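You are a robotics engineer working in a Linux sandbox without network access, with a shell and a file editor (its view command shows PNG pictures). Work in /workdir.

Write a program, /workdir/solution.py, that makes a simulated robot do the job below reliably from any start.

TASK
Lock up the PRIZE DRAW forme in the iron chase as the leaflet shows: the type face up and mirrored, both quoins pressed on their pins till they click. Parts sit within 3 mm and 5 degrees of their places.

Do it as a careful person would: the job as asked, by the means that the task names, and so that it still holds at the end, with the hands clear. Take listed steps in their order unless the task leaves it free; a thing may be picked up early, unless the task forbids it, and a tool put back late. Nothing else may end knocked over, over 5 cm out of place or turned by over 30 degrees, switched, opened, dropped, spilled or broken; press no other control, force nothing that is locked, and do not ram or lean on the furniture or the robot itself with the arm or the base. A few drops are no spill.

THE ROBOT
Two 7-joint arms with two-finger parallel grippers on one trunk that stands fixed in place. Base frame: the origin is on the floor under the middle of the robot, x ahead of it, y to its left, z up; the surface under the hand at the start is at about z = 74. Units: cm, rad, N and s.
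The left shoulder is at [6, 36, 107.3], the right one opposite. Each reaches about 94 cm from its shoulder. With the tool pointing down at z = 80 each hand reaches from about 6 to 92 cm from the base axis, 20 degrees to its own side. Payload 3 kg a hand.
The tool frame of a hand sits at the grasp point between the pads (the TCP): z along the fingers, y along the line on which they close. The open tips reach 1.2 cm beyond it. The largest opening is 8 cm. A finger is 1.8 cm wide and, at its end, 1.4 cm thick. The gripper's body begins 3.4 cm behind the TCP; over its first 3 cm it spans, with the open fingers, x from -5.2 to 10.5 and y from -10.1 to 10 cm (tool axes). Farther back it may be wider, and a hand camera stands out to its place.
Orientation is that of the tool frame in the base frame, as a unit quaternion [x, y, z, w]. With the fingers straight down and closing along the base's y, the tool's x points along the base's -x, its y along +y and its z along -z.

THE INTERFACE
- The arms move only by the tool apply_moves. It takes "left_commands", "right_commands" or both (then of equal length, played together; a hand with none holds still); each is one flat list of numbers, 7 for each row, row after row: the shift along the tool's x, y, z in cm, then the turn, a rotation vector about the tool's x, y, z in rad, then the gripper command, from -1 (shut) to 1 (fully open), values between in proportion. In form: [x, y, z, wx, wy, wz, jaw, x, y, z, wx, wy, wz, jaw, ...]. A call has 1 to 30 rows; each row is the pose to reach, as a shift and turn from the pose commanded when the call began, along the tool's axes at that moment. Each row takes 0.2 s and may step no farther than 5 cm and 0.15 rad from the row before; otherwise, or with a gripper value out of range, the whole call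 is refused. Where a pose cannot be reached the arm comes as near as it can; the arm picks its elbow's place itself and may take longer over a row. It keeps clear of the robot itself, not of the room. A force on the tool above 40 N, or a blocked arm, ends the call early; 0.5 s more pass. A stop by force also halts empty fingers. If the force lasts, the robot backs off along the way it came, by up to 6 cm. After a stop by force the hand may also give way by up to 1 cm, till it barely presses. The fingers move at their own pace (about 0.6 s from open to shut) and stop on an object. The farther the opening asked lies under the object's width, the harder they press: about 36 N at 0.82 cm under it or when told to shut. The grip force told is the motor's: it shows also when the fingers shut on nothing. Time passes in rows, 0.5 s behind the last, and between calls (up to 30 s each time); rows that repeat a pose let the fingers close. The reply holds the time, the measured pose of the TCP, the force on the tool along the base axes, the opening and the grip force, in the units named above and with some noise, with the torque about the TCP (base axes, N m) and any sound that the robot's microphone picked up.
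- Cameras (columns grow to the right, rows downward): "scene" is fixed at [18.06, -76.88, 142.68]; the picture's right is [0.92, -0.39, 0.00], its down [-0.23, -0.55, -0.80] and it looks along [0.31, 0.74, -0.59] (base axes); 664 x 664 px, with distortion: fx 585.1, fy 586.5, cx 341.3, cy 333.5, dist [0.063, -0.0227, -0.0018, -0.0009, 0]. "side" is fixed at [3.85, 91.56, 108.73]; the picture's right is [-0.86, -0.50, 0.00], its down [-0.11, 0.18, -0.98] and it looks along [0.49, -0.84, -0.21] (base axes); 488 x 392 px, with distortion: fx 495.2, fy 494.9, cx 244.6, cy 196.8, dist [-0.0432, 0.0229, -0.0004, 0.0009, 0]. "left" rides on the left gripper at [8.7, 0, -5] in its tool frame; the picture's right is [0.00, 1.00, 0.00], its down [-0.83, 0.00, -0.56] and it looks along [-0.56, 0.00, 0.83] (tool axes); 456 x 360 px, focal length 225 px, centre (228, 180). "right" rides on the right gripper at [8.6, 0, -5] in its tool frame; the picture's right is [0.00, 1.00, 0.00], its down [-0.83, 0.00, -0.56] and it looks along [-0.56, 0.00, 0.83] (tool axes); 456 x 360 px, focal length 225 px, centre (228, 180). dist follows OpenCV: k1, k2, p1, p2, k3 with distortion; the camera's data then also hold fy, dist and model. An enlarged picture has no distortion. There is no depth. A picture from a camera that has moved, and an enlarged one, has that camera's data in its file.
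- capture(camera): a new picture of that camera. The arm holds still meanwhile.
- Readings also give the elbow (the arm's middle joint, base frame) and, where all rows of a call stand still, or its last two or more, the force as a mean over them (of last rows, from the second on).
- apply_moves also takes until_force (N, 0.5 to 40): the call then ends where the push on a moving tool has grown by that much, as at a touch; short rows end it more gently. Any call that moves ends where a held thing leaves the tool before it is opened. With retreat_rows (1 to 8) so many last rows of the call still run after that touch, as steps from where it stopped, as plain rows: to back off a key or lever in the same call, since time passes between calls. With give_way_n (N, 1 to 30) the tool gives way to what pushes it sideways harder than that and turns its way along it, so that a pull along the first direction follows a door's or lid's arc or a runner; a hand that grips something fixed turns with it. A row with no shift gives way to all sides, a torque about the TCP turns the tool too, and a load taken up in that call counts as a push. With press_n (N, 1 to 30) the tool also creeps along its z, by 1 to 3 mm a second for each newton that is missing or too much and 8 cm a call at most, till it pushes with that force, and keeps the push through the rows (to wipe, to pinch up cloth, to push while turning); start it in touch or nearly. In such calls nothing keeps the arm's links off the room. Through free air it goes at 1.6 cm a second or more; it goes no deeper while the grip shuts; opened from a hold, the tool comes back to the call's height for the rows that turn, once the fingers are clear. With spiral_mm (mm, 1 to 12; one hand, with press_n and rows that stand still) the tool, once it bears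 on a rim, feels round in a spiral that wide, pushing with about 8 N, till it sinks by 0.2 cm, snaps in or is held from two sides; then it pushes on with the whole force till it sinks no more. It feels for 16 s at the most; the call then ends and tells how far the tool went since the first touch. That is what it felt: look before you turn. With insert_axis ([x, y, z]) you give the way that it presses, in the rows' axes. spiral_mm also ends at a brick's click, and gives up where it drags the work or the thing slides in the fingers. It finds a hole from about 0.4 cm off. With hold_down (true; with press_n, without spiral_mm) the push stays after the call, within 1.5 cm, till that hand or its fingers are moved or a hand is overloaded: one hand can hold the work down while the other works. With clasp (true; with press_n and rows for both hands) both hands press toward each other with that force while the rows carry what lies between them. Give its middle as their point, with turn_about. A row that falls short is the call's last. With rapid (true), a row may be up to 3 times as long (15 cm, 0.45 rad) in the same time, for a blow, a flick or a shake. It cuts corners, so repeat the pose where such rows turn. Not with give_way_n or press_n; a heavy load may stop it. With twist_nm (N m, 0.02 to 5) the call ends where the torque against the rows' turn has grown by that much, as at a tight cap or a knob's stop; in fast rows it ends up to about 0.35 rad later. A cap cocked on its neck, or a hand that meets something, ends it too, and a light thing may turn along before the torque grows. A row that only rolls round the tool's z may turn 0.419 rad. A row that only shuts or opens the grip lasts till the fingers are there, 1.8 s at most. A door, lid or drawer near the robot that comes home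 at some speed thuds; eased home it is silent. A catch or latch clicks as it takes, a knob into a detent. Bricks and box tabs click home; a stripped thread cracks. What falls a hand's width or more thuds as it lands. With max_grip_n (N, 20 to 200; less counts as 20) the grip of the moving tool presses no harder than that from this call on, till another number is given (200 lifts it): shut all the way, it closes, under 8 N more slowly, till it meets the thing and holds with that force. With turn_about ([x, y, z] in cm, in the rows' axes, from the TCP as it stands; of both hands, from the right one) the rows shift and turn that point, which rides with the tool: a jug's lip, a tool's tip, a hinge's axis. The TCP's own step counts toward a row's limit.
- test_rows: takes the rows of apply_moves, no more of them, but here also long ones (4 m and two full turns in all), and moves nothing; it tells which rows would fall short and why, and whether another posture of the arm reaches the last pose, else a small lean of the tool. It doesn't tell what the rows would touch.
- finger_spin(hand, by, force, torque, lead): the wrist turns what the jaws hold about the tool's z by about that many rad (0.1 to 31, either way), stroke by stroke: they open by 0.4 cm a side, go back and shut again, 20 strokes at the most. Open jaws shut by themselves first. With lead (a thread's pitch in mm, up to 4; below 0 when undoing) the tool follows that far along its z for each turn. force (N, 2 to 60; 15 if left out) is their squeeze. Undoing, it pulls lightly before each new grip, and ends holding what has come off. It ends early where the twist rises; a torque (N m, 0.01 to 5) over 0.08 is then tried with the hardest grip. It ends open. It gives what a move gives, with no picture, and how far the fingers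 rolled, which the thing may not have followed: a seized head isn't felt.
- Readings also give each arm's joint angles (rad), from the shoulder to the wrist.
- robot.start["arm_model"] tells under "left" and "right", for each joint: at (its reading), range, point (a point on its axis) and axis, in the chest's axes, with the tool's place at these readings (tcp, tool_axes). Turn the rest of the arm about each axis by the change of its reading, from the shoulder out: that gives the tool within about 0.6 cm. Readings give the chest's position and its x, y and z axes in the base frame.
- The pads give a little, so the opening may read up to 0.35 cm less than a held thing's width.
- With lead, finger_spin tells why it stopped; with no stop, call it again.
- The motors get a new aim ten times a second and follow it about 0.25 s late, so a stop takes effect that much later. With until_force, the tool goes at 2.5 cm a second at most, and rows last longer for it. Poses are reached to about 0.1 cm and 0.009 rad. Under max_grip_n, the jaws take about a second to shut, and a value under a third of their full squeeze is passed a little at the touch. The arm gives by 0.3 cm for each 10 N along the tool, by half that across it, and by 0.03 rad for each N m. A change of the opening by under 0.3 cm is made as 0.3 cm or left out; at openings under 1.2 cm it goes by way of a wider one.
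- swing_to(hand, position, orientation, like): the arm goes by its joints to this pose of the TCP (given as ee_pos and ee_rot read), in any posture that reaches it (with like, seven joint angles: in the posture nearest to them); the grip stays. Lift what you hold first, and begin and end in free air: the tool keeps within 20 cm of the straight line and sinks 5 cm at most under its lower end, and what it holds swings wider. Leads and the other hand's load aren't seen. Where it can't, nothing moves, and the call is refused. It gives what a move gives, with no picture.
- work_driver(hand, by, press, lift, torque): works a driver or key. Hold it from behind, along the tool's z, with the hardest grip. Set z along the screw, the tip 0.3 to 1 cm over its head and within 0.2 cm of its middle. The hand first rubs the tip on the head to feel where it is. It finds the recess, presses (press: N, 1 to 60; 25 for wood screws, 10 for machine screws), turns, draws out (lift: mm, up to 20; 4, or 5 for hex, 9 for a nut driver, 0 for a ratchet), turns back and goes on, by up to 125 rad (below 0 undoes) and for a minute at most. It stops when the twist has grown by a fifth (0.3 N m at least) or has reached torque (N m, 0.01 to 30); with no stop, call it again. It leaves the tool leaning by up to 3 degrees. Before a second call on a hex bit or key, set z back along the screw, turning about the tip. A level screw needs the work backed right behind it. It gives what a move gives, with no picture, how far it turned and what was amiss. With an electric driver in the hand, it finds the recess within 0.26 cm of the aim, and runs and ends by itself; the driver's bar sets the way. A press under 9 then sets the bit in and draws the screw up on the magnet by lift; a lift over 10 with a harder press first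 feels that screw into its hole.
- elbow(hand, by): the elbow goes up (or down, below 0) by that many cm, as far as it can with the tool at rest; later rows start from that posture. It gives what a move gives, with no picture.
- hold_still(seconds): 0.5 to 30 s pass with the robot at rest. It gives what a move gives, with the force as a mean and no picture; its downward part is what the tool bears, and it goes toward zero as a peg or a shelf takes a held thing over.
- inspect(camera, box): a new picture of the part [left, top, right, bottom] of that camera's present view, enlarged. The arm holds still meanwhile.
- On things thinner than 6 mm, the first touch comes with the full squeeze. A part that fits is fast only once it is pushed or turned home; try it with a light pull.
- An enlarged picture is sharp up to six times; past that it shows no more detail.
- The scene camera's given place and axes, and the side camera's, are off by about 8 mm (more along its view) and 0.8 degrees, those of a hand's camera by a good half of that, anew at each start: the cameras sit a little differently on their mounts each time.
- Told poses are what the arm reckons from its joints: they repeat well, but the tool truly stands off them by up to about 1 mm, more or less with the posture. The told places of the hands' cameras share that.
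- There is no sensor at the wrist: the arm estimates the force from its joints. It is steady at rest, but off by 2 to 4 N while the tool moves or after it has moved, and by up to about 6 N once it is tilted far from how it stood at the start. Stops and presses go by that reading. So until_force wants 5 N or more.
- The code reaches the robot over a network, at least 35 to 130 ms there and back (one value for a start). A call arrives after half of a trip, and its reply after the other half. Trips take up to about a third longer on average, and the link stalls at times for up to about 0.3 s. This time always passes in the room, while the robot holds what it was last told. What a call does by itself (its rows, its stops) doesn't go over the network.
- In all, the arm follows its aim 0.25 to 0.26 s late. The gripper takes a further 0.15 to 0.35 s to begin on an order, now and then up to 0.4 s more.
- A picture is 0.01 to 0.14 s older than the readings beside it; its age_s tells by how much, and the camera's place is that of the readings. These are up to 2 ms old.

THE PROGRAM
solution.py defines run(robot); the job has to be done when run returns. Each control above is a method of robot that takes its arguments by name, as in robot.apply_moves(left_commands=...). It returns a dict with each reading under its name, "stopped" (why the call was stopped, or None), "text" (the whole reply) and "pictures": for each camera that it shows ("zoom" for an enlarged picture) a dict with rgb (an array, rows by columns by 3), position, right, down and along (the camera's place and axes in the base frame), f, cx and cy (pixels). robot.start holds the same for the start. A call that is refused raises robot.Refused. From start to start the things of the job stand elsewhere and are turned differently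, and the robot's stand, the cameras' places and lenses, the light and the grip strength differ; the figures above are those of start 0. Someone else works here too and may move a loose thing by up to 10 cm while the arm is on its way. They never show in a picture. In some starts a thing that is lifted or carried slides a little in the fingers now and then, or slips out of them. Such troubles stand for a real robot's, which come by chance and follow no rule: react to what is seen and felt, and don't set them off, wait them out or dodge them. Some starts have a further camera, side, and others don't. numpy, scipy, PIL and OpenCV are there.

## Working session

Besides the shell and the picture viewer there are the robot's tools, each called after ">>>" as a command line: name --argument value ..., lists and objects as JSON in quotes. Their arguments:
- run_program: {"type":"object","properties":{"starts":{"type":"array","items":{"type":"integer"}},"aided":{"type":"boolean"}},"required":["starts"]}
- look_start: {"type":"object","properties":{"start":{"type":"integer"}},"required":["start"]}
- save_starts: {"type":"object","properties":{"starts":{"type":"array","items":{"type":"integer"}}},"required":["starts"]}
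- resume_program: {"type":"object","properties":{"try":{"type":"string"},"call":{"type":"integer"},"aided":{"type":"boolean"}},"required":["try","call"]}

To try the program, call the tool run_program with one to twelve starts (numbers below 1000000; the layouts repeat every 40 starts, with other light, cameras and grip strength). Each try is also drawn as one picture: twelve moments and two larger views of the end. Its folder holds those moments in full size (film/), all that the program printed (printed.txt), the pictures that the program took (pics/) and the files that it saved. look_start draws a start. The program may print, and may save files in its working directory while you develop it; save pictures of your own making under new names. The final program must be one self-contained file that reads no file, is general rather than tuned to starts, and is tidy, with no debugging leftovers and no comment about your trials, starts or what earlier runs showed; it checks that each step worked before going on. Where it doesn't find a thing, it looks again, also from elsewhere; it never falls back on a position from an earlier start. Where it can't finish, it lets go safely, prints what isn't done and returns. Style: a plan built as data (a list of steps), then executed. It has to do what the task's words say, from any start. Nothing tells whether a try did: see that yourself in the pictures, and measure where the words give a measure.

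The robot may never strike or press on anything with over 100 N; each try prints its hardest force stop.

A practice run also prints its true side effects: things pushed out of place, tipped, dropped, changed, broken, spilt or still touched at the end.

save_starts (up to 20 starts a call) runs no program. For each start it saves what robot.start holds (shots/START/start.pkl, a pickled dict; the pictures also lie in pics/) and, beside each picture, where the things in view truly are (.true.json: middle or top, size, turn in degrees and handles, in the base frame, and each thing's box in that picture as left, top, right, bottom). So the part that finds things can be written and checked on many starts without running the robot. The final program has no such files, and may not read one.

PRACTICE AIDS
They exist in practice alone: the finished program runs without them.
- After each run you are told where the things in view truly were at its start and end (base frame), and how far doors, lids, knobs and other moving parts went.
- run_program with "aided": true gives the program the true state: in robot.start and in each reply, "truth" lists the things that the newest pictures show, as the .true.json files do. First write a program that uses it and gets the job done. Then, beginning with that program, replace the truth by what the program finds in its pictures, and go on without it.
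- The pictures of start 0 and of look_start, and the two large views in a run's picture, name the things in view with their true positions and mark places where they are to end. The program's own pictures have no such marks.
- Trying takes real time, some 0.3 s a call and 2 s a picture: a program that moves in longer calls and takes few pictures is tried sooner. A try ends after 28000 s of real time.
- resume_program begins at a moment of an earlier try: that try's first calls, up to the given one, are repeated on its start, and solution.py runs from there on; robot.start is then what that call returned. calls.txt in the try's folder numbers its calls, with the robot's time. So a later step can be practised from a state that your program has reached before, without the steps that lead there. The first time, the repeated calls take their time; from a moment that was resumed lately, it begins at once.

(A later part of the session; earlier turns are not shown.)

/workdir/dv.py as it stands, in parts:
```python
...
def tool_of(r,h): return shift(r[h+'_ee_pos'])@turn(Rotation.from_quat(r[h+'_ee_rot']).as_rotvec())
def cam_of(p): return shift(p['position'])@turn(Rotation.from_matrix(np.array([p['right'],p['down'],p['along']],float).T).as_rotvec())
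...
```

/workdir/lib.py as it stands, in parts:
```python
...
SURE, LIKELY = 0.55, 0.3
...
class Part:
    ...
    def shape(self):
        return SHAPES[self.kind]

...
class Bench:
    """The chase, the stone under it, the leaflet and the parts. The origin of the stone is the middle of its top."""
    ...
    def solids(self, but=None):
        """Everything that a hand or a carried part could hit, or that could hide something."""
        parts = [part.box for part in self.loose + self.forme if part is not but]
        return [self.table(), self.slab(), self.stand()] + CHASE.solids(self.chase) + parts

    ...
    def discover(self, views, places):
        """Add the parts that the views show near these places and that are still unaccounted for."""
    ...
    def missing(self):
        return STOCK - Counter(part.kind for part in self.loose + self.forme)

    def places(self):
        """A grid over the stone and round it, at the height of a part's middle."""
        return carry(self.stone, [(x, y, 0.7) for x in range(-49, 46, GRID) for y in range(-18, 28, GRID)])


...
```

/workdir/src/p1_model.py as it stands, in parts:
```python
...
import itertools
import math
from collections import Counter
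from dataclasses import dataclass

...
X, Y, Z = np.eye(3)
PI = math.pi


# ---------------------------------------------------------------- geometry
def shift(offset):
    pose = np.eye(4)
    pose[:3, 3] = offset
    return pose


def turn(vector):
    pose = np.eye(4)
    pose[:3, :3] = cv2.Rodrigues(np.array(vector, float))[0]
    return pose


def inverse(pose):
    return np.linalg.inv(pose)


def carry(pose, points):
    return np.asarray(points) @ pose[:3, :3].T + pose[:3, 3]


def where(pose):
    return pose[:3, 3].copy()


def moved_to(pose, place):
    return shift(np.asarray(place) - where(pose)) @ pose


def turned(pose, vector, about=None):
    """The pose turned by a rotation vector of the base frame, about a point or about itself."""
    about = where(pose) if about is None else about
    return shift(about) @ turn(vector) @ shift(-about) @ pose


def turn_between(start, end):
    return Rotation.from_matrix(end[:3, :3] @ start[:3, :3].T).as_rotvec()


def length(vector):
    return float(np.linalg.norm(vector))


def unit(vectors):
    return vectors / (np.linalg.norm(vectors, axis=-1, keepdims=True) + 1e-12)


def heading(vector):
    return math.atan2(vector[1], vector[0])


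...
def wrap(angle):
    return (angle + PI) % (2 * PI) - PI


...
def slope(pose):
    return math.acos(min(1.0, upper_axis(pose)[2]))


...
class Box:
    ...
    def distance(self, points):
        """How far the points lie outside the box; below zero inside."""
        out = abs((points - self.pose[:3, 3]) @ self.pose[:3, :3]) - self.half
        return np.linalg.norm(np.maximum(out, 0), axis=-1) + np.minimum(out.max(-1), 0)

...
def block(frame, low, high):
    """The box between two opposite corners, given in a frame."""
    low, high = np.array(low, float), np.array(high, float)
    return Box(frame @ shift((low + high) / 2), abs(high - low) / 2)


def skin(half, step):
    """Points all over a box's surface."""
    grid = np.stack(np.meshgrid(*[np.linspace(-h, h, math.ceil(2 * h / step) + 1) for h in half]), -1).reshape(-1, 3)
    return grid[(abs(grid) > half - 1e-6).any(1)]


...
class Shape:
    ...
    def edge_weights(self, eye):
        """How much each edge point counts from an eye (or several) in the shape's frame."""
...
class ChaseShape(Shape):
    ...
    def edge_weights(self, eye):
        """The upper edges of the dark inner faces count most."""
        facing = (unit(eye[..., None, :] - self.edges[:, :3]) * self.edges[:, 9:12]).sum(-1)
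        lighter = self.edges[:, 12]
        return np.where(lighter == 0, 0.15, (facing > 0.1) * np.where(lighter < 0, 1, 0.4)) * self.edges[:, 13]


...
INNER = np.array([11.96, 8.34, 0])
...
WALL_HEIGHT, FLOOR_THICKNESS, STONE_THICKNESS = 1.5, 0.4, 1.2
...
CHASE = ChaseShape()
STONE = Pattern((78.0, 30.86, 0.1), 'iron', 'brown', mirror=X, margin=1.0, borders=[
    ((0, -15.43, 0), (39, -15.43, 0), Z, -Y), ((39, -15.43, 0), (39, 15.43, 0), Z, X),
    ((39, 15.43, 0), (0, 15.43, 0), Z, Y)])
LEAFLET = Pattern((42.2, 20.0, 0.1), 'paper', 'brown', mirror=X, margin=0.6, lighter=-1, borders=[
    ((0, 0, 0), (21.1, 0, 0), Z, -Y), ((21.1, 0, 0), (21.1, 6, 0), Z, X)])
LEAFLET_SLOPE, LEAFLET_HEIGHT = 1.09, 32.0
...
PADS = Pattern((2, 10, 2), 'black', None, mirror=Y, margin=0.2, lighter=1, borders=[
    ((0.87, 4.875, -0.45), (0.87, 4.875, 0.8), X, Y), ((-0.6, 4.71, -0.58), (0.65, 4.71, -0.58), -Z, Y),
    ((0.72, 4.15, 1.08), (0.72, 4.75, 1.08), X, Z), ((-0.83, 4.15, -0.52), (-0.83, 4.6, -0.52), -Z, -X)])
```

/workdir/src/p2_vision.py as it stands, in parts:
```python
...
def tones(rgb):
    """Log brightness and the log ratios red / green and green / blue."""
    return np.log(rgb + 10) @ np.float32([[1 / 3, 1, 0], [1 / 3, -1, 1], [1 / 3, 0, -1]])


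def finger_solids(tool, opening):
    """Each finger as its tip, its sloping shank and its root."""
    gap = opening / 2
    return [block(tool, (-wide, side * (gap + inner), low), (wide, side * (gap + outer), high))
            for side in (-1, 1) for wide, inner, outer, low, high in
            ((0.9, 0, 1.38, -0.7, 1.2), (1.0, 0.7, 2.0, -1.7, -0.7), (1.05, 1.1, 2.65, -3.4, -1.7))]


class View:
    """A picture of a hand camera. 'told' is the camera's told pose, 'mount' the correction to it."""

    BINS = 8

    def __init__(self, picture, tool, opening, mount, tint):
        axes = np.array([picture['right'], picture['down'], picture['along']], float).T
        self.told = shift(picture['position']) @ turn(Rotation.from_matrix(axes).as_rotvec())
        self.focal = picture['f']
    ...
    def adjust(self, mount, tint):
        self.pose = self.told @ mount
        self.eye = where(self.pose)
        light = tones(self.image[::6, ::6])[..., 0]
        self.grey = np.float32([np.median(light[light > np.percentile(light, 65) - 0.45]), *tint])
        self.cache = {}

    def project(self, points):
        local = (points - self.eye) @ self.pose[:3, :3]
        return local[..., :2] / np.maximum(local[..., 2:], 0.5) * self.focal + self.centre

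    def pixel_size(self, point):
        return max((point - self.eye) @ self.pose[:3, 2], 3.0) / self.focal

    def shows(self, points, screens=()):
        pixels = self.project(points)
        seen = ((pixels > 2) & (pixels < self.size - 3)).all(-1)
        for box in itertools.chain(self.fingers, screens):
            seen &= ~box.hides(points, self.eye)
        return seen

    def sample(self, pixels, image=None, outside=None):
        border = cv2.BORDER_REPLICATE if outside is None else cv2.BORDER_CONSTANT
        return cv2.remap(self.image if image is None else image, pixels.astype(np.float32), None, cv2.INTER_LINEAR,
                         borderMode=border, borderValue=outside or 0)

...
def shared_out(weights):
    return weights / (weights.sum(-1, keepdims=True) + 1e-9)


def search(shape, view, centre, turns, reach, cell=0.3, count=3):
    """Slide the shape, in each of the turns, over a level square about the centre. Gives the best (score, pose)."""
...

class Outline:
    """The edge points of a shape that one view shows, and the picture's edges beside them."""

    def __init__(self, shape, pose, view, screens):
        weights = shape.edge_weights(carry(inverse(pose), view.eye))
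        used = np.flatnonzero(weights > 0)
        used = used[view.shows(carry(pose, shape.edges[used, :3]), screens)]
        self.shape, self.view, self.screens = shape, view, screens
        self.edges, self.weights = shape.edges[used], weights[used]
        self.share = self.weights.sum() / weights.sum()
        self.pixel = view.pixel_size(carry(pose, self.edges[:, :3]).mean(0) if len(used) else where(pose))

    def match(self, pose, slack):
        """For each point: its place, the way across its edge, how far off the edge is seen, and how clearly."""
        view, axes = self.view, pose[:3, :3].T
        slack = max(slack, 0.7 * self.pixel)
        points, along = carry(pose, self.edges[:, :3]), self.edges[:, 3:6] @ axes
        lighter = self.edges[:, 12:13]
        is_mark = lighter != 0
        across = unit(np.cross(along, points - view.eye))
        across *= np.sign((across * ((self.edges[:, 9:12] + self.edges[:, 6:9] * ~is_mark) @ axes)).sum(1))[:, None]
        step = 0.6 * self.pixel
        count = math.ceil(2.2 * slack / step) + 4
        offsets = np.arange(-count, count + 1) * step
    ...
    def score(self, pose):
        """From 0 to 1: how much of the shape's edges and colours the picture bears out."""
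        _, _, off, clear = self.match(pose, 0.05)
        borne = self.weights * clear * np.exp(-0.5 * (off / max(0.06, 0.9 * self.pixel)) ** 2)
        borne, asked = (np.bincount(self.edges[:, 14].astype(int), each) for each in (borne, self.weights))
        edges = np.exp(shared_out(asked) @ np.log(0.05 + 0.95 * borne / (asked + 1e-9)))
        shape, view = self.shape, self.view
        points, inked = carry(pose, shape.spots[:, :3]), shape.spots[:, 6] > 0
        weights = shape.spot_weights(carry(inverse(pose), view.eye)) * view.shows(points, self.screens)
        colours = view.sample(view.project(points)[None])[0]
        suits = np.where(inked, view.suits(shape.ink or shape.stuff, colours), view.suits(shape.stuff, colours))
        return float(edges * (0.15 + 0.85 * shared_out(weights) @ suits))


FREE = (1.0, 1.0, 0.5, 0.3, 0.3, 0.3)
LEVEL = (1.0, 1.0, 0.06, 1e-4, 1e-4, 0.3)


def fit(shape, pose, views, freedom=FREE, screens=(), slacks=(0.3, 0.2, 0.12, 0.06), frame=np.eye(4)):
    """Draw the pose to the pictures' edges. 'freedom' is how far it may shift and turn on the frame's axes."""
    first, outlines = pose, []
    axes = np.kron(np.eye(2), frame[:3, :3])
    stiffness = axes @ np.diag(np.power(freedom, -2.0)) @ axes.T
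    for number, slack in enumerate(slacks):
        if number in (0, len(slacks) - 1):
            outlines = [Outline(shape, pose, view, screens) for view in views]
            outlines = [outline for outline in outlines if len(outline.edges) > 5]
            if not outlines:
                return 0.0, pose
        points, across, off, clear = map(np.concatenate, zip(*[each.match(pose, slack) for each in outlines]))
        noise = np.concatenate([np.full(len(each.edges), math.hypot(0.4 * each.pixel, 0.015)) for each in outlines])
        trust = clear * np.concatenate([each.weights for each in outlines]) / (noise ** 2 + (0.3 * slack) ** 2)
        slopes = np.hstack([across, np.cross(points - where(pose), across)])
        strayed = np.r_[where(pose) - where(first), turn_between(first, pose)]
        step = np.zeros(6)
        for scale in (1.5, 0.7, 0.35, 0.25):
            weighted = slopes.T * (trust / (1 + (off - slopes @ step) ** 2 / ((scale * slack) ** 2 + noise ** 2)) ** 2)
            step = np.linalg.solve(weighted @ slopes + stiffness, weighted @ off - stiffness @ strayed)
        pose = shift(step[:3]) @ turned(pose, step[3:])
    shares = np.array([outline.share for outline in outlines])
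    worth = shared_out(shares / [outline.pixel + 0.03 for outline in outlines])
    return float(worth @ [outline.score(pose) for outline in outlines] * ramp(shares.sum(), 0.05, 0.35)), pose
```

```bash
cd /workdir && cat > src/p4_hand.py <<'E'


# ---------------------------------------------------------------- the hands

class Setback(Exception):
    """A move or a check did not turn out as planned."""


DOWN = turn(PI * Y)
WIDE_OPEN, TIP = 8.0, 1.2
BODY_POINTS = np.vstack([carry(box.pose, skin(box.half, step)) for step, box in (
    (1.0, block(np.eye(4), (-2.1, -10.2, -3.4), (2.1, 10.2, -6.5))),
    (1.6, block(np.eye(4), (-3.1, -10.3, -6.5), (3.1, 10.3, -10.0))),
    (1.2, block(np.eye(4), (-5.2, -1.9, -3.9), (-2.7, 1.9, -8.0))),
    (1.2, block(np.eye(4), (6.7, -1.4, -3.3), (10.7, 1.4, -7.2))),
    (4.0, block(np.eye(4), (-8.0, -8.0, -10.0), (8.0, 8.0, -28.0))))])


@functools.cache
def finger_points(opening):
    return np.vstack([carry(box.pose, skin(box.half, 0.47)) for box in finger_solids(np.eye(4), opening)])


def clearance(points, boxes):
    return min([box.distance(points).min() for box in boxes], default=np.inf)


def pointing(place, yaw, lean=0 * X):
    """The pose of a tool that points down, turned by a yaw and then leaned by a level rotation vector."""
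    return shift(place) @ turn(lean) @ turn(yaw * Z) @ DOWN


class Hand:
    """One arm with its gripper and camera. 'aim' is the pose last commanded, 'pose' the one last measured."""

    def __init__(self, robot, name):
        self.robot, self.name = robot, name
        self.side = 1 if name == 'left' else -1
        self.read(robot.start)
        self.aim, self.jaws = self.pose, WIDE_OPEN
        model, self.lens = robot.start['arm_model'][name], robot.start['pictures'][name]
        self.shoulder = robot.start['chest position'] + np.array(model['point'][1]) @ robot.start['chest axes']
        self.roll_middle, self.roll_play = np.mean(model['range'][6]), np.ptp(model['range'][6]) / 2
        self.camera = inverse(self.pose) @ camera_pose(self.lens)
        self.mount, self.tint = np.eye(4), None
        self.load = self.grip = None

    def read(self, reply):
        self.reply = reply
        self.pose = shift(reply[self.name + '_ee_pos'])
        self.pose[:3, :3] = Rotation.from_quat(reply[self.name + '_ee_rot']).as_matrix()
        self.opening = reply[self.name + '_width']

    def strain(self, pose):
        """0 where the arm reaches the pose with ease, 1 at the end of its reach or of its wrist's roll."""
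        shoulder = carry(inverse(pose), self.shoulder) + 20.7 * Z
        stretch = math.hypot(shoulder[2], length(shoulder[:2]) - 8.8)
        elbow = 0.55 * shoulder + pose[2, :3] * math.sqrt(max(0.0, 36 ** 2 - (stretch / 2) ** 2))
        roll = abs(wrap(heading(elbow) - self.roll_middle))
        return max(0.0, (stretch - 63) / 7, (30 - stretch) / 7, (roll - self.roll_play + 0.55) / 0.3)

    def course(self, start, end, pace=4.5):
        """The poses of the rows from one pose to another, turning the way round that the wrist allows."""
        ends = []
        for pose in (start, end):
            lean = unit(np.cross(-Z, pose[:3, 2])) * math.acos(min(1.0, -pose[2, 2]))
            middle = heading(where(pose) - self.shoulder) + self.roll_middle
            ends.append(np.r_[where(pose), middle + wrap(heading(-(turn(-lean) @ pose)[:3, 0]) - middle), lean])
        change = ends[1] - ends[0]
        rows = math.ceil(max(length(change[:3]) / pace, length(change[3:]) / min(0.125, pace / 6), 0.1))
        return [pointing(row[:3], row[3], row[4:]) for row in np.linspace(*ends, rows + 1)[1:]]

    def move(self, *goals, pace=4.5, opening=None, pause=0, **options):
        """Go through the goals. Tells whether a touch ended the move."""
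        self.jaws = self.jaws if opening is None else min(opening, WIDE_OPEN)
        poses = [pose for start, end in zip((self.aim, *goals), goals) for pose in self.course(start, end, pace)]
        poses += poses[-1:] * pause
        for rows in np.array_split(np.array(poses), math.ceil(len(poses) / 22)):
            steps = [np.r_[where(step), turn_between(np.eye(4), step), self.jaws / 4 - 1]
                     for step in inverse(self.aim) @ rows]
            lag = where(self.aim) - where(self.pose)
            self.read(self.robot.apply_moves(**{self.name + '_commands': np.round(steps, 5).ravel().tolist()},
                                             **options))
            stopped = self.reply['stopped'] or ''
            if 'as was asked' in stopped:
                self.aim = nearest_on([self.aim, *rows], where(self.pose))
                return True
            if stopped or 'out of reach' in self.reply['text']:
                self.aim = self.pose
                raise Setback(stopped or 'a pose was out of reach')
            self.aim = moved_to(rows[-1], where(self.pose) + lag) if 'press_n' in options else rows[-1]
        return False

    def set_jaws(self, opening):
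        self.move(self.aim, opening=opening)

    def points(self, pose):
        """Points all over the hand and what it holds."""
        load = [carry(self.grip, self.load.shape.skin)] if self.load else []
        return carry(pose, np.vstack([BODY_POINTS, finger_points(round(self.jaws, 1)), *load]))

    def view(self, point=None, span=None):
        """A picture that reaches at least 'span' to all sides of the point, or the camera's whole field."""
        size = np.array(self.lens['rgb'].shape[1::-1])
        middle, half = size / 2, size / 2
        if point is not None:
            local = carry(inverse(self.pose @ self.camera @ self.mount), point)
            half = half * np.clip(span * length(local) / local[2] ** 2 * self.lens['f'] / half[1], 1 / 6, 1)
            middle = np.clip(local[:2] / local[2] * self.lens['f'] + middle, half, size - half)
        box = np.rint(np.r_[middle - half, middle + half]).astype(int).tolist()
        picture = self.robot.inspect(camera=self.name, box=box)['pictures']['zoom']
        return View(picture, camera_pose(picture) @ inverse(self.camera), self.opening, self.mount, self.tint)


def nearest_on(poses, point):
    """The pose on the line through the poses that is nearest to the point."""
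    found = []
    for start, end in zip(poses, poses[1:]):
        way = where(end) - where(start)
        share = np.clip((point - where(start)) @ way / (way @ way + 1e-9), 0, 1)
        found.append(shift(share * way) @ turned(start, share * turn_between(start, end)))
    return min(found, key=lambda pose: length(where(pose) - point))
E
cat > src/p5_look.py <<'E'


# ---------------------------------------------------------------- getting about and looking

class Surveyor:
    """Moves the hands about over the bench and keeps what is known of it up to date."""

    def __init__(self, robot):
        self.robot = robot
        self.hands = [Hand(robot, 'right'), Hand(robot, 'left')]
        self.hand = None
        self.bench = Bench()

    def use(self, hand):
        """Give the bench to this hand; the other one waits at its own side."""
        if hand is not self.hand:
            self.park(self.other(hand))
            self.hand = hand
        return hand

    def other(self, hand):
        return self.hands[hand is self.hands[0]]

    def park(self, hand):
        self.travel(hand, pointing(hand.shoulder + [36, 12 * hand.side, 0], -0.8 * hand.side))

    def travel(self, hand, goal, opening=None):
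        """Go to the goal through free air, by the lowest way that keeps the hand and its load clear."""
        solids = self.bench.solids() if self.bench.leaflet is not None else []
        margin = min(1.6, *[clearance(hand.points(pose), solids) - 0.1 for pose in (hand.aim, goal)])
        for up, back in ((0, 0), (3, 0), (7, 0), (4, 7), (12, 6), (8, 15), (20, 12)):
            height = max(hand.aim[2, 3], goal[2, 3], min(hand.aim[2, 3], goal[2, 3]) + up)
            stops = [moved_to(pose, [pose[0, 3] - back, pose[1, 3], height]) for pose in (hand.aim, goal) if up]
            route = [hand.aim, *stops, goal]
            poses = [pose for start, end in zip(route, route[1:]) for pose in hand.course(start, end, 2.0)]
            if all(clearance(hand.points(pose), solids) > margin for pose in poses):
                hand.move(*route[1:], opening=opening)
                return
        raise Setback('no clear way for the hand')

    def stances(self, point, distance, lean, yaws=None):
        """(cost, hand, pose) for looking at the point from this distance, so far off the vertical; best first."""
        solids = self.bench.solids() if self.bench.leaflet is not None else []
        found = []
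        for hand in [hand for hand in self.hands if hand.load] or self.hands:
            for yaw in np.arange(12) * PI / 6 if yaws is None else yaws:
                pose = shift(point) @ turn(yaw * Z) @ turn((0.45 - lean) * Y) @ DOWN
                pose = pose @ shift(-where(hand.camera) - distance * turn(-0.45 * Y)[:3, 2])
                if hand.strain(pose) < 1 and clearance(hand.points(pose), solids) > 2.5:
                    cost = len(hand.course(hand.aim, pose)) + 12 * hand.strain(pose) + 40 * (hand is not self.hand)
                    found.append((cost, hand, pose))
        return sorted(found, key=lambda item: item[0])

    def look(self, point, span, distance=22.0, lean=0.1, yaws=None):
        """A view of the point's surroundings, or None if neither hand gets there."""
        for _, hand, pose in self.stances(point, distance, lean, yaws)[:1]:
            self.travel(self.use(hand), pose, None if hand.load else WIDE_OPEN)
            return hand.view(point, span)
        return self.look(point, span, distance, lean + 0.2) if yaws is None and lean < 0.8 else None

    def look_round(self, point, span, distance, lean):
        """Views of the point from up to three sides."""
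        first = heading(-self.hand.aim[:3, 0])
        views = [self.look(point, span, distance, lean, first + side + np.linspace(-0.6, 0.6, 5))
                 for side in (0, 2.1, -2.1)]
        return [view for view in views if view]

    def find_chase(self, hand):
        turns = [turn(Z * (angle - PI / 2)) for angle in np.arange(-0.5, 0.51, 0.035)]
        for offset in ((0, 0), (10, 0), (0, -15), (-5, 12)):
            centre = np.r_[np.add(WORK_AREA[:2], offset), WORK_AREA[2] + STONE_THICKNESS + FLOOR_THICKNESS]
            view = self.look(centre, 40, 40, 0.2, hand.side * np.array([-0.5, -0.9]))
            score, pose = find(CHASE, [view], centre, turns, 18, (1, 1, 1, 1e-4, 1e-4, 0.3)) if view else (0, None)
            if score > LIKELY:
                return pose
        raise Setback('the chase is nowhere to be seen')

    def calibrate(self, hand):
        """Find how the camera sits on its mount: its place from the hand's own pads, its turn from the chase."""
        chase = self.bench.chase
        self.travel(self.use(hand), chase @ shift(6 * Z) @ turn(PI / 2 * Z) @ turn(0.45 * Y) @ DOWN @ shift(4 * X))
E
python3 - <<'E'
s=open('/workdir/src/p2_vision.py').read()
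print(s[s.index('class View'):s.index('    def project')])
E
```

```text
class View:
    """A picture of a hand camera. 'told' is the camera's told pose, 'mount' the correction to it."""

    BINS = 8

    def __init__(self, picture, tool, opening, mount, tint):
        axes = np.array([picture['right'], picture['down'], picture['along']], float).T
        self.told = shift(picture['position']) @ turn(Rotation.from_matrix(axes).as_rotvec())
        self.focal = picture['f']
        self.centre = np.array([picture['cx'], picture['cy']]) - 0.5
        self.tool = tool
        self.fingers = [box.grown(0.08) for box in finger_solids(tool, opening)]
        self.image = cv2.GaussianBlur(picture['rgb'].astype(np.float32), (0, 0), 0.6)
        self.size = np.array(self.image.shape[1::-1])
        self.adjust(mount, tint)

    def adjust(self, mount, tint):
        self.pose = self.told @ mount
        self.eye = where(self.pose)
        light = tones(self.image[::6, ::6])[..., 0]
        self.grey = np.float32([np.median(light[light > np.percentile(light, 65) - 0.45]), *tint])
        self.cache = {}
```

```bash
cd /workdir && python3 - <<'E'
s=open('src/p2_vision.py').read()
s=s.replace('''        axes = np.array([picture['right'], picture['down'], picture['along']], float).T
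        self.told = shift(picture['position']) @ turn(Rotation.from_matrix(axes).as_rotvec())
''','''        self.told = camera_pose(picture)
''')
s=s.replace('''class View:''','''def camera_pose(picture):
    axes = np.array([picture['right'], picture['down'], picture['along']], float).T
    return shift(picture['position']) @ turn(Rotation.from_matrix(axes).as_rotvec())


class View:''')
s=s.replace('''        light = tones(self.image[::6, ::6])[..., 0]
        self.grey = np.float32([np.median(light[light > np.percentile(light, 65) - 0.45]), *tint])
''','''        lit = tones(self.image[::6, ::6])
        self.grey = np.median(lit[lit[..., 0] > np.percentile(lit[..., 0], 65) - 0.45], 0)
        if tint is not None:
            self.grey[1:] = tint
''')
a=s.index("class Outline");b=s.index("    def match(")
s=s[:a]+'''class Outline:
    """The edge points of a shape that one view shows. The shape stands at 'offset' from the poses that are given."""

    def __init__(self, shape, pose, view, screens=(), offset=np.eye(4)):
        pose = pose @ offset
        weights = shape.edge_weights(carry(inverse(pose), view.eye))
        used = np.flatnonzero(weights > 0)
        used = used[view.shows(carry(pose, shape.edges[used, :3]), screens)]
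        self.shape, self.view, self.screens, self.offset = shape, view, screens, offset
        self.edges, self.weights = shape.edges[used], weights[used]
        self.share = self.weights.sum() / weights.sum()
        self.pixel = view.pixel_size(carry(pose, self.edges[:, :3]).mean(0) if len(used) else where(pose))

'''+s[b:]
s=s.replace("        view, axes = self.view, pose[:3, :3].T\n","        pose = pose @ self.offset\n        view, axes = self.view, pose[:3, :3].T\n")
s=s.replace("        shape, view = self.shape, self.view\n","        shape, view, pose = self.shape, self.view, pose @ self.offset\n")
s=s.replace('''slacks=(0.3, 0.2, 0.12, 0.06), frame=np.eye(4)):
    """Draw the pose to the pictures' edges. 'freedom' is how far it may shift and turn on the frame's axes."""''','''slacks=FINE, frame=np.eye(4), riders=()):
    """Draw the pose to the pictures' edges; gives (score, pose).

    'freedom' is how far it may shift and turn on the frame's axes. Riders are parts that move with the shape.
    """
    members = [(shape, np.eye(4))] + [(part.shape, inverse(pose) @ part.pose) for part in riders]''')
s=s.replace("[Outline(shape, pose, view, screens) for view in views]","[Outline(member, pose, view, screens, offset) for view in views for member, offset in members]")
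s=s.replace("LEVEL = (1.0, 1.0, 0.06, 1e-4, 1e-4, 0.3)\n","LEVEL = (1.0, 1.0, 0.03, 1e-4, 1e-4, 0.3)\nFINE = (0.3, 0.2, 0.12, 0.06)\nCOARSE = (0.7, 0.5, *FINE)\n")
s+='''

def find(shape, views, centre, turns, reach, freedom=LEVEL):
    """The best (score, pose) of a large thing that stands within reach of the centre."""
    return max((fit(shape, pose, views, freedom, slacks=COARSE)
                for view in views for _, pose in search(shape, view, centre, turns, reach, 0.45)), key=FIRST)


def find_mount(pad_views, chase_views, chase):
    """How a camera sits: its place comes from the hand's own pads, its turn from the chase seen from all sides.

    Gives the correction to its told pose, the chase's pose and how far the edges are from agreeing.
    """
    guesses = []
    for view, start in itertools.product(pad_views, itertools.product((-0.5, 0, 0.5), (-0.5, 0, 0.5), (-1, 0, 1))):
        view.fingers = []
        score, pose = fit(PADS, shift(view.pose[:3, :3] @ start) @ view.tool, [view], (1, 1, 1, 0.005, 0.005, 0.005))
        guesses.append((score, inverse(view.told) @ view.tool @ inverse(pose) @ view.pose))
    mount, sightings = max(guesses, key=FIRST)[1], []
    for view in pad_views + chase_views:
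        view.adjust(mount, None)
        shape, pose, slacks = (PADS, view.tool, FINE[2:]) if view in pad_views else (CHASE, chase, (1, 1, *COARSE))
        score, pose = fit(shape, pose, [view], (1, 1, 1, 0.02, 0.02, 0.02), slacks=slacks)
        if score > LIKELY:
            outline = Outline(shape, pose, view)
            points, across, off, clear = outline.match(pose, 0.05)
            normals = unit(np.cross(outline.edges[:, 3:6] @ pose[:3, :3].T, points + across * off[:, None] - view.eye))
            weights = np.sqrt(clear * shared_out(outline.weights)) * (400 if shape is PADS else 200)
            sightings.append((view, outline.edges[:, :3], normals @ view.pose[:3, :3] * weights[:, None]))

    def unpack(values):
        return shift(values[:3]) @ turn(values[3:6]), shift(values[6:9]) @ turned(chase, values[9] * Z)

    def misfit(values):
        mount, pose = unpack(values)
        parts = [(carry(inverse(view.told @ mount) @ (view.tool if view in pad_views else pose), points)
                  * normals).sum(1) for view, points, normals in sightings]
        return np.concatenate(parts + [values[:6] / [0.35, 0.35, 0.7, 0.008, 0.008, 0.008]])

    result = least_squares(misfit, np.r_[where(mount), np.zeros(7)], loss='soft_l1', x_scale='jac')
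    agree = np.median(abs(result.fun)) < 0.8 and sum(view in chase_views for view, _, _ in sightings) > 1
    return *unpack(result.x), agree
'''
s=s.replace("the chase's pose and how far the edges are from agreeing","the chase's pose and whether the views agree")
open('src/p2_vision.py','w').write(s)
s=open('src/p1_model.py').read()
s=s.replace("PI = math.pi\n","PI = math.pi\nFIRST = operator.itemgetter(0)\n").replace("import math\n","import math\nimport operator\n")
open('src/p1_model.py','w').write(s)
s=open('src/p5_look.py').read()
a=s.index("    def stances")
s=s[:a]+'''    def look(self, point, span, distance=22.0, lean=0.1, yaws=None, hands=None):
        """A view of the point's surroundings from this distance, so far off the vertical; None if out of reach."""
        solids, stances = self.bench.solids(), []
        for hand in hands or [hand for hand in self.hands if hand.load] or self.hands:
            for yaw in np.arange(16) * PI / 8 if yaws is None else yaws:
                pose = shift(point) @ turn(yaw * Z) @ turn((GAZE - lean) * Y) @ DOWN
                pose = pose @ shift(-where(hand.camera) - distance * turn(-GAZE * Y)[:3, 2])
                if hand.strain(pose) < 1 and clearance(hand.points(pose), solids) > 2.5:
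                    cost = len(hand.course(hand.aim, pose)) + 12 * hand.strain(pose) + 60 * (hand is not self.hand)
                    stances.append((cost, hand, pose))
        if stances:
            _, hand, pose = min(stances, key=FIRST)
            self.travel(self.use(hand), pose, None if hand.load else WIDE_OPEN)
            return hand.view(point, span)
        return self.look(point, span, distance, lean + 0.2, None, hands) if yaws is None and lean < 0.8 else None

    def look_round(self, point, span, distance, lean, sides=3, hands=None):
        """Views of the point from several sides, one after the other."""
        first = heading(-self.hand.aim[:3, 0])
        for yaws in np.linspace(0, 2 * PI, 5 * sides, endpoint=False).reshape(sides, 5):
            view = self.look(point, span, distance, lean, first + yaws[:3] - yaws[1] + yaws[0], hands)
            if view:
                yield view

    def find_chase(self):
        turns = [turn(Z * (angle - PI / 2)) for angle in np.arange(-0.5, 0.51, 0.035)]
        for x, y in ((57, 6), (67, 6), (55, -10), (50, 20)):
            centre = np.array([x, y, TABLE_HEIGHT + STONE_THICKNESS + FLOOR_THICKNESS])
            view = self.look(centre, 40, 40, 0.2)
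            score, self.bench.chase = find(CHASE, [view], centre, turns, 16, (1, 1, 1, 1e-4, 1e-4, 0.3))
            if score > LIKELY:
                return
        raise Setback('the chase is nowhere to be seen')

    def calibrate(self, hand):
        """Find how the hand's camera sits, and its colour cast."""
        for distance, lean in ((24, 0.3), (28, 0.15), (22, 0.45)):
            pairs = [(hand.view(where(hand.pose), 4.5), view)
                     for view in self.look_round(where(self.bench.chase), 15, distance, lean, 5, [hand])]
            if len(pairs) > 2:
                mount, chase, agree = find_mount(*map(list, zip(*pairs)), self.bench.chase)
                if agree:
                    floor = carry(chase, 0.6 * skin(INNER + 0.01, 3))
                    colours = np.vstack([view.sample(view.project(floor)[None])[0] for _, view in pairs])
                    hand.mount, hand.tint, self.bench.chase = mount, np.median(tones(colours), 0)[1:], chase
                    return
        raise Setback(f'the {hand.name} camera gives no steady view of the chase')

    def survey(self, frame):
        """Close and wide views of the whole stone, beginning at the side of the hand that is out."""
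        close, wide = [], []
        for number, x in enumerate(np.array([-38, -19, 0, 19, 38]) * self.hand.side - 2):
            for y in (-8, 12)[::(-1) ** number]:
                view = self.look(carry(frame, [x, y, 1]), 14, 33, 0.0, hands=[self.hands[int(x < 0)]])
                if view:
                    close.append(view)
                    wide += [self.hand.view()] if y > 0 else []
        return close, wide

    def take_stock(self):
        """Find the chase, the stone, the leaflet and the parts."""
        bench = self.bench
        self.use(self.hands[1])
        self.find_chase()
        for hand in self.hands[::-1]:
            self.calibrate(self.use(hand))
        close, wide = self.survey(bench.chase)
        turns = [turned(bench.chase, angle * Z) for angle in np.arange(-0.42, 0.43, 0.035)]
        on_stone, bench.stone = find(STONE, wide, where(bench.chase) - FLOOR_THICKNESS * Z, turns, 10)
        on_paper, bench.leaflet = find(LEAFLET, wide, carry(bench.stone, [0, 22, -STONE_THICKNESS]),
                                       turns @ turn(LEAFLET_SLOPE * X), 18)
        print('scores', on_stone, on_paper)  # DEBUG
        if min(on_stone, on_paper) < LIKELY / 2:
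            raise Setback('the stone or the leaflet is nowhere to be seen')
        bench.discover(close + wide, bench.places())
'''
s=s.replace("        solids = self.bench.solids() if self.bench.leaflet is not None else []\n","        solids = self.bench.solids()\n")
s=s.replace("class Surveyor:","TABLE_HEIGHT = 74.0\nGAZE = 0.45  # the angle between the tool's z and a line of sight that passes well clear of the fingers\n\n\nclass Surveyor:")
open('src/p5_look.py','w').write(s)
s=open('src/p3_bench.py').read()
s=s.replace('''        parts = [part.box for part in self.loose + self.forme if part is not but]
''','''        if self.leaflet is None:
            return []
        parts = [part.box for part in self.loose + self.forme if part is not but]
''')
open('src/p3_bench.py','w').write(s)
E
cat > build.py <<'E'
import glob,sys
src=''.join(open(f).read() for f in sorted(glob.glob('src/p*.py')))
open('lib.py','w').write(src)
if sys.argv[1:]==['final']:
    open('solution.py','w').write(''.join(l for l in src.splitlines(True) if '# DEBUG' not in l))
elif sys.argv[1:]:
    open('solution.py','w').write(src+''.join(open(f).read() for f in sys.argv[1:]))
E
cat > dbg.py <<'E'

import pickle,time,traceback
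np.set_printoptions(suppress=True,linewidth=170,precision=2)
REC=[];TAG=['']
_view=Hand.view;_vinit=View.__init__
def vinit(self,picture,tool,opening,mount,tint):
    _vinit(self,picture,tool,opening,mount,tint);self.n=len(REC)
    REC.append(dict(pic=picture,tool=tool,opening=opening,tag=TAG[0]))
def view(self,*a,**k):
    v=_view(self,*a,**k);REC[-1].update(hand=self.name,time=self.reply['time']);return v
View.__init__=vinit;Hand.view=view
def state(S):
    B=S.bench
    return dict(chase=B.chase,stone=B.stone,leaflet=B.leaflet,loose=[(p.kind,p.pose,p.score) for p in B.loose],forme=[(p.kind,p.pose,p.score) for p in B.forme])
def dump(S,**k):
    pickle.dump(dict(rec=REC,cal={h.name:(h.mount,h.tint) for h in S.hands},state=state(S),**k),open('R.pkl','wb'))
E
cat > x1.py <<'E'
def run(robot):
    S=Surveyor(robot)
    try:
        TAG[0]='stock';S.take_stock()
        print('t',S.hand.reply['time'],len(REC),where(S.bench.chase),[where(h.mount) for h in S.hands],S.bench.missing())
        ps=sorted(S.bench.loose,key=lambda p:-p.pose[1,3])
        for i,p in enumerate(ps):
            print(p.kind,round(p.score,2),where(p.pose),round(slope(p.pose),2),p.is_face_up)
            TAG[0]=f'near {S.bench.loose.index(p)}'
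            try: vs=list(S.look_round(where(p.pose),p.shape.radius+2,17,.6,hands=[S.hands[int(p.pose[1,3]>S.bench.chase[1,3]-10)]]))
            except Setback as e: print('SETBACK',e,S.hand.reply['text'][-300:])
    except Exception: traceback.print_exc()
    dump(S)
E
cat >> dv.py <<'E'
def rec(path):
    R=pickle.load(open(glob.glob(f'runs/{path}/R.pkl')[-1],'rb'));V=[]
    for n,d in enumerate(R['rec']):
        v=View(d['pic'],d['tool'],d['opening'],*R['cal'][d['hand']]);v.hand=d['hand'];v.tag=d['tag'];v.rgb=d['pic']['rgb'];v.n=n;v.time=d['time'];v.d=d;V.append(v)
    return V,bench_of(R['state']),R
def bench_of(st):
    B=Bench();B.chase,B.stone,B.leaflet=st['chase'],st['stone'],st['leaflet']
    B.loose=[Part(*p) for p in st['loose']];B.forme=[Part(*p) for p in st['forme']];return B
E
cat > fake.py <<'E'
"a stand-in robot that only replays poses, to catch plain errors"
from dv import *
class Fake:
    class Refused(Exception): pass
    def __init__(s,n):
        s.start=pickle.load(open(f'shots/{n}/start.pkl','rb'));s.T={h:tool_of(s.start,h) for h in('left','right')};s.w={'left':8,'right':8};s.t=0
    def apply_moves(s,**k):
        for h in s.T:
            if h+'_commands' in k:
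                r=np.array(k[h+'_commands']).reshape(-1,7);assert len(r)<=30
                P=[np.eye(4)]+[shift(x[:3])@turn(x[3:6]) for x in r]
                for a,b in zip(P,P[1:]): assert length(where(a)-where(b))<5 and length(turn_between(a,b))<.15,(a,b)
                s.T[h]=s.T[h]@P[-1];s.w[h]=4*(r[-1,6]+1);s.t+=.2*len(r)+.6
        r=dict(stopped=None,text='',time=s.t)
        for h in s.T: r.update({h+'_ee_pos':where(s.T[h]),h+'_ee_rot':Rotation.from_matrix(s.T[h][:3,:3]).as_quat(),h+'_width':s.w[h]})
        return r
    def inspect(s,camera,box):
        p=s.start['pictures'][camera];C=s.T[camera]@inverse(tool_of(s.start,camera))@cam_of(p)
        return dict(pictures=dict(zoom=dict(p,position=where(C),right=C[:3,0],down=C[:3,1],along=C[:3,2])))
if __name__=='__main__':
  for c in ((50,4),(70,14),(70,4),(50,14)):
    r=Fake(15);S=Surveyor(r);S.use(S.hands[1]);S.look(np.array([57,6,75.6]),40,40,.2)
    C=S.bench.chase=shift([*c,75.6])@turn(-PI/2*Z)
    for h in S.hands[::-1]:
        S.use(h);print(h.name,[round(heading(-v.tool[:3,0]),1) for v in S.look_round(where(C),15,24,.3,5,[h])],r.t)
    a,b=S.survey(C);print([(v.eye[:2].round().tolist(),round(heading(-v.tool[:3,0]),1)) for v in a],r.t)
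E
python3 build.py dbg.py x1.py && python3 fake.py
```

```text
left [-0.3, 1.0, 2.8, -2.8, -1.5] 22.200000000000003
right [0.5, 1.8, -1.5, -0.7] 39.60000000000001
[([42.0, -32.0], 0.0), ([62.0, -32.0], -0.4), ([62.0, -13.0], -0.8), ([42.0, -13.0], -1.2), ([42.0, 6.0], 0.0), ([62.0, 6.0], 0.8), ([62.0, 25.0], 0.8), ([42.0, 25.0], 0.4), ([42.0, 44.0], 0.0), ([62.0, 44.0], -0.4)] 61.40000000000001
left [0.3, 1.0, 2.8, -2.8, -1.5] 21.8
right [-1.7] 29.400000000000002
[([62.0, -22.0], -0.8), ([82.0, -22.0], -2.0), ([82.0, -3.0], -2.4), ([62.0, -3.0], -2.4), ([62.0, 16.0], -2.0), ([82.0, 16.0], -2.7), ([82.0, 35.0], -2.4), ([62.0, 35.0], -2.7), ([62.0, 54.0], -2.4), ([82.0, 54.0], -2.7)] 54.80000000000001
left [0.3, 1.0, 2.8, -2.8, -1.5] 21.6
right [2.3, -2.7, -2.0, -0.7] 42.4
[([62.0, -32.0], -1.6), ([82.0, -32.0], -2.0), ([82.0, -13.0], -2.4), ([62.0, -13.0], -2.4), ([62.0, 6.0], -2.0), ([82.0, 6.0], -2.7), ([82.0, 25.0], -2.4), ([62.0, 25.0], -2.7), ([62.0, 44.0], -2.4), ([82.0, 44.0], -2.7)] 67.0
left [-0.3, 1.0, 2.8, -2.8, -1.5] 22.400000000000002
right [0.5, 1.8, -1.5, -0.7] 39.800000000000004
[([42.0, -22.0], 0.0), ([62.0, -22.0], -0.4), ([62.0, -3.0], -0.8), ([42.0, -3.0], -1.2), ([42.0, 16.0], 0.0), ([62.0, 16.0], 0.8), ([62.0, 35.0], 0.8), ([42.0, 35.0], 0.4), ([42.0, 54.0], 0.0), ([62.0, 54.0], -0.8)] 61.60000000000001
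```

```bash
cd /workdir && python3 - <<'E'
s=open('src/p5_look.py').read()
s=s.replace('''        for distance, lean in ((24, 0.3), (28, 0.15), (22, 0.45)):
            pairs = [(hand.view(where(hand.pose), 4.5), view)
                     for view in self.look_round(where(self.bench.chase), 15, distance, lean, 5, [hand])]
''','''        inward = (hand.shoulder - where(self.bench.chase)) * [1, 1, 0]
        nearer = max(0.0, length(inward) - 68)
        point = where(self.bench.chase) + nearer * unit(inward)
        for distance, lean in ((24, 0.3), (28, 0.15), (22, 0.45)):
            pairs = [(hand.view(where(hand.pose), 4.0), view)
                     for view in self.look_round(point, 14 + nearer, distance, lean, 5, [hand])]
''')
open('src/p5_look.py','w').write(s)
E
python3 build.py dbg.py x1.py
```

```text
(no output)
```

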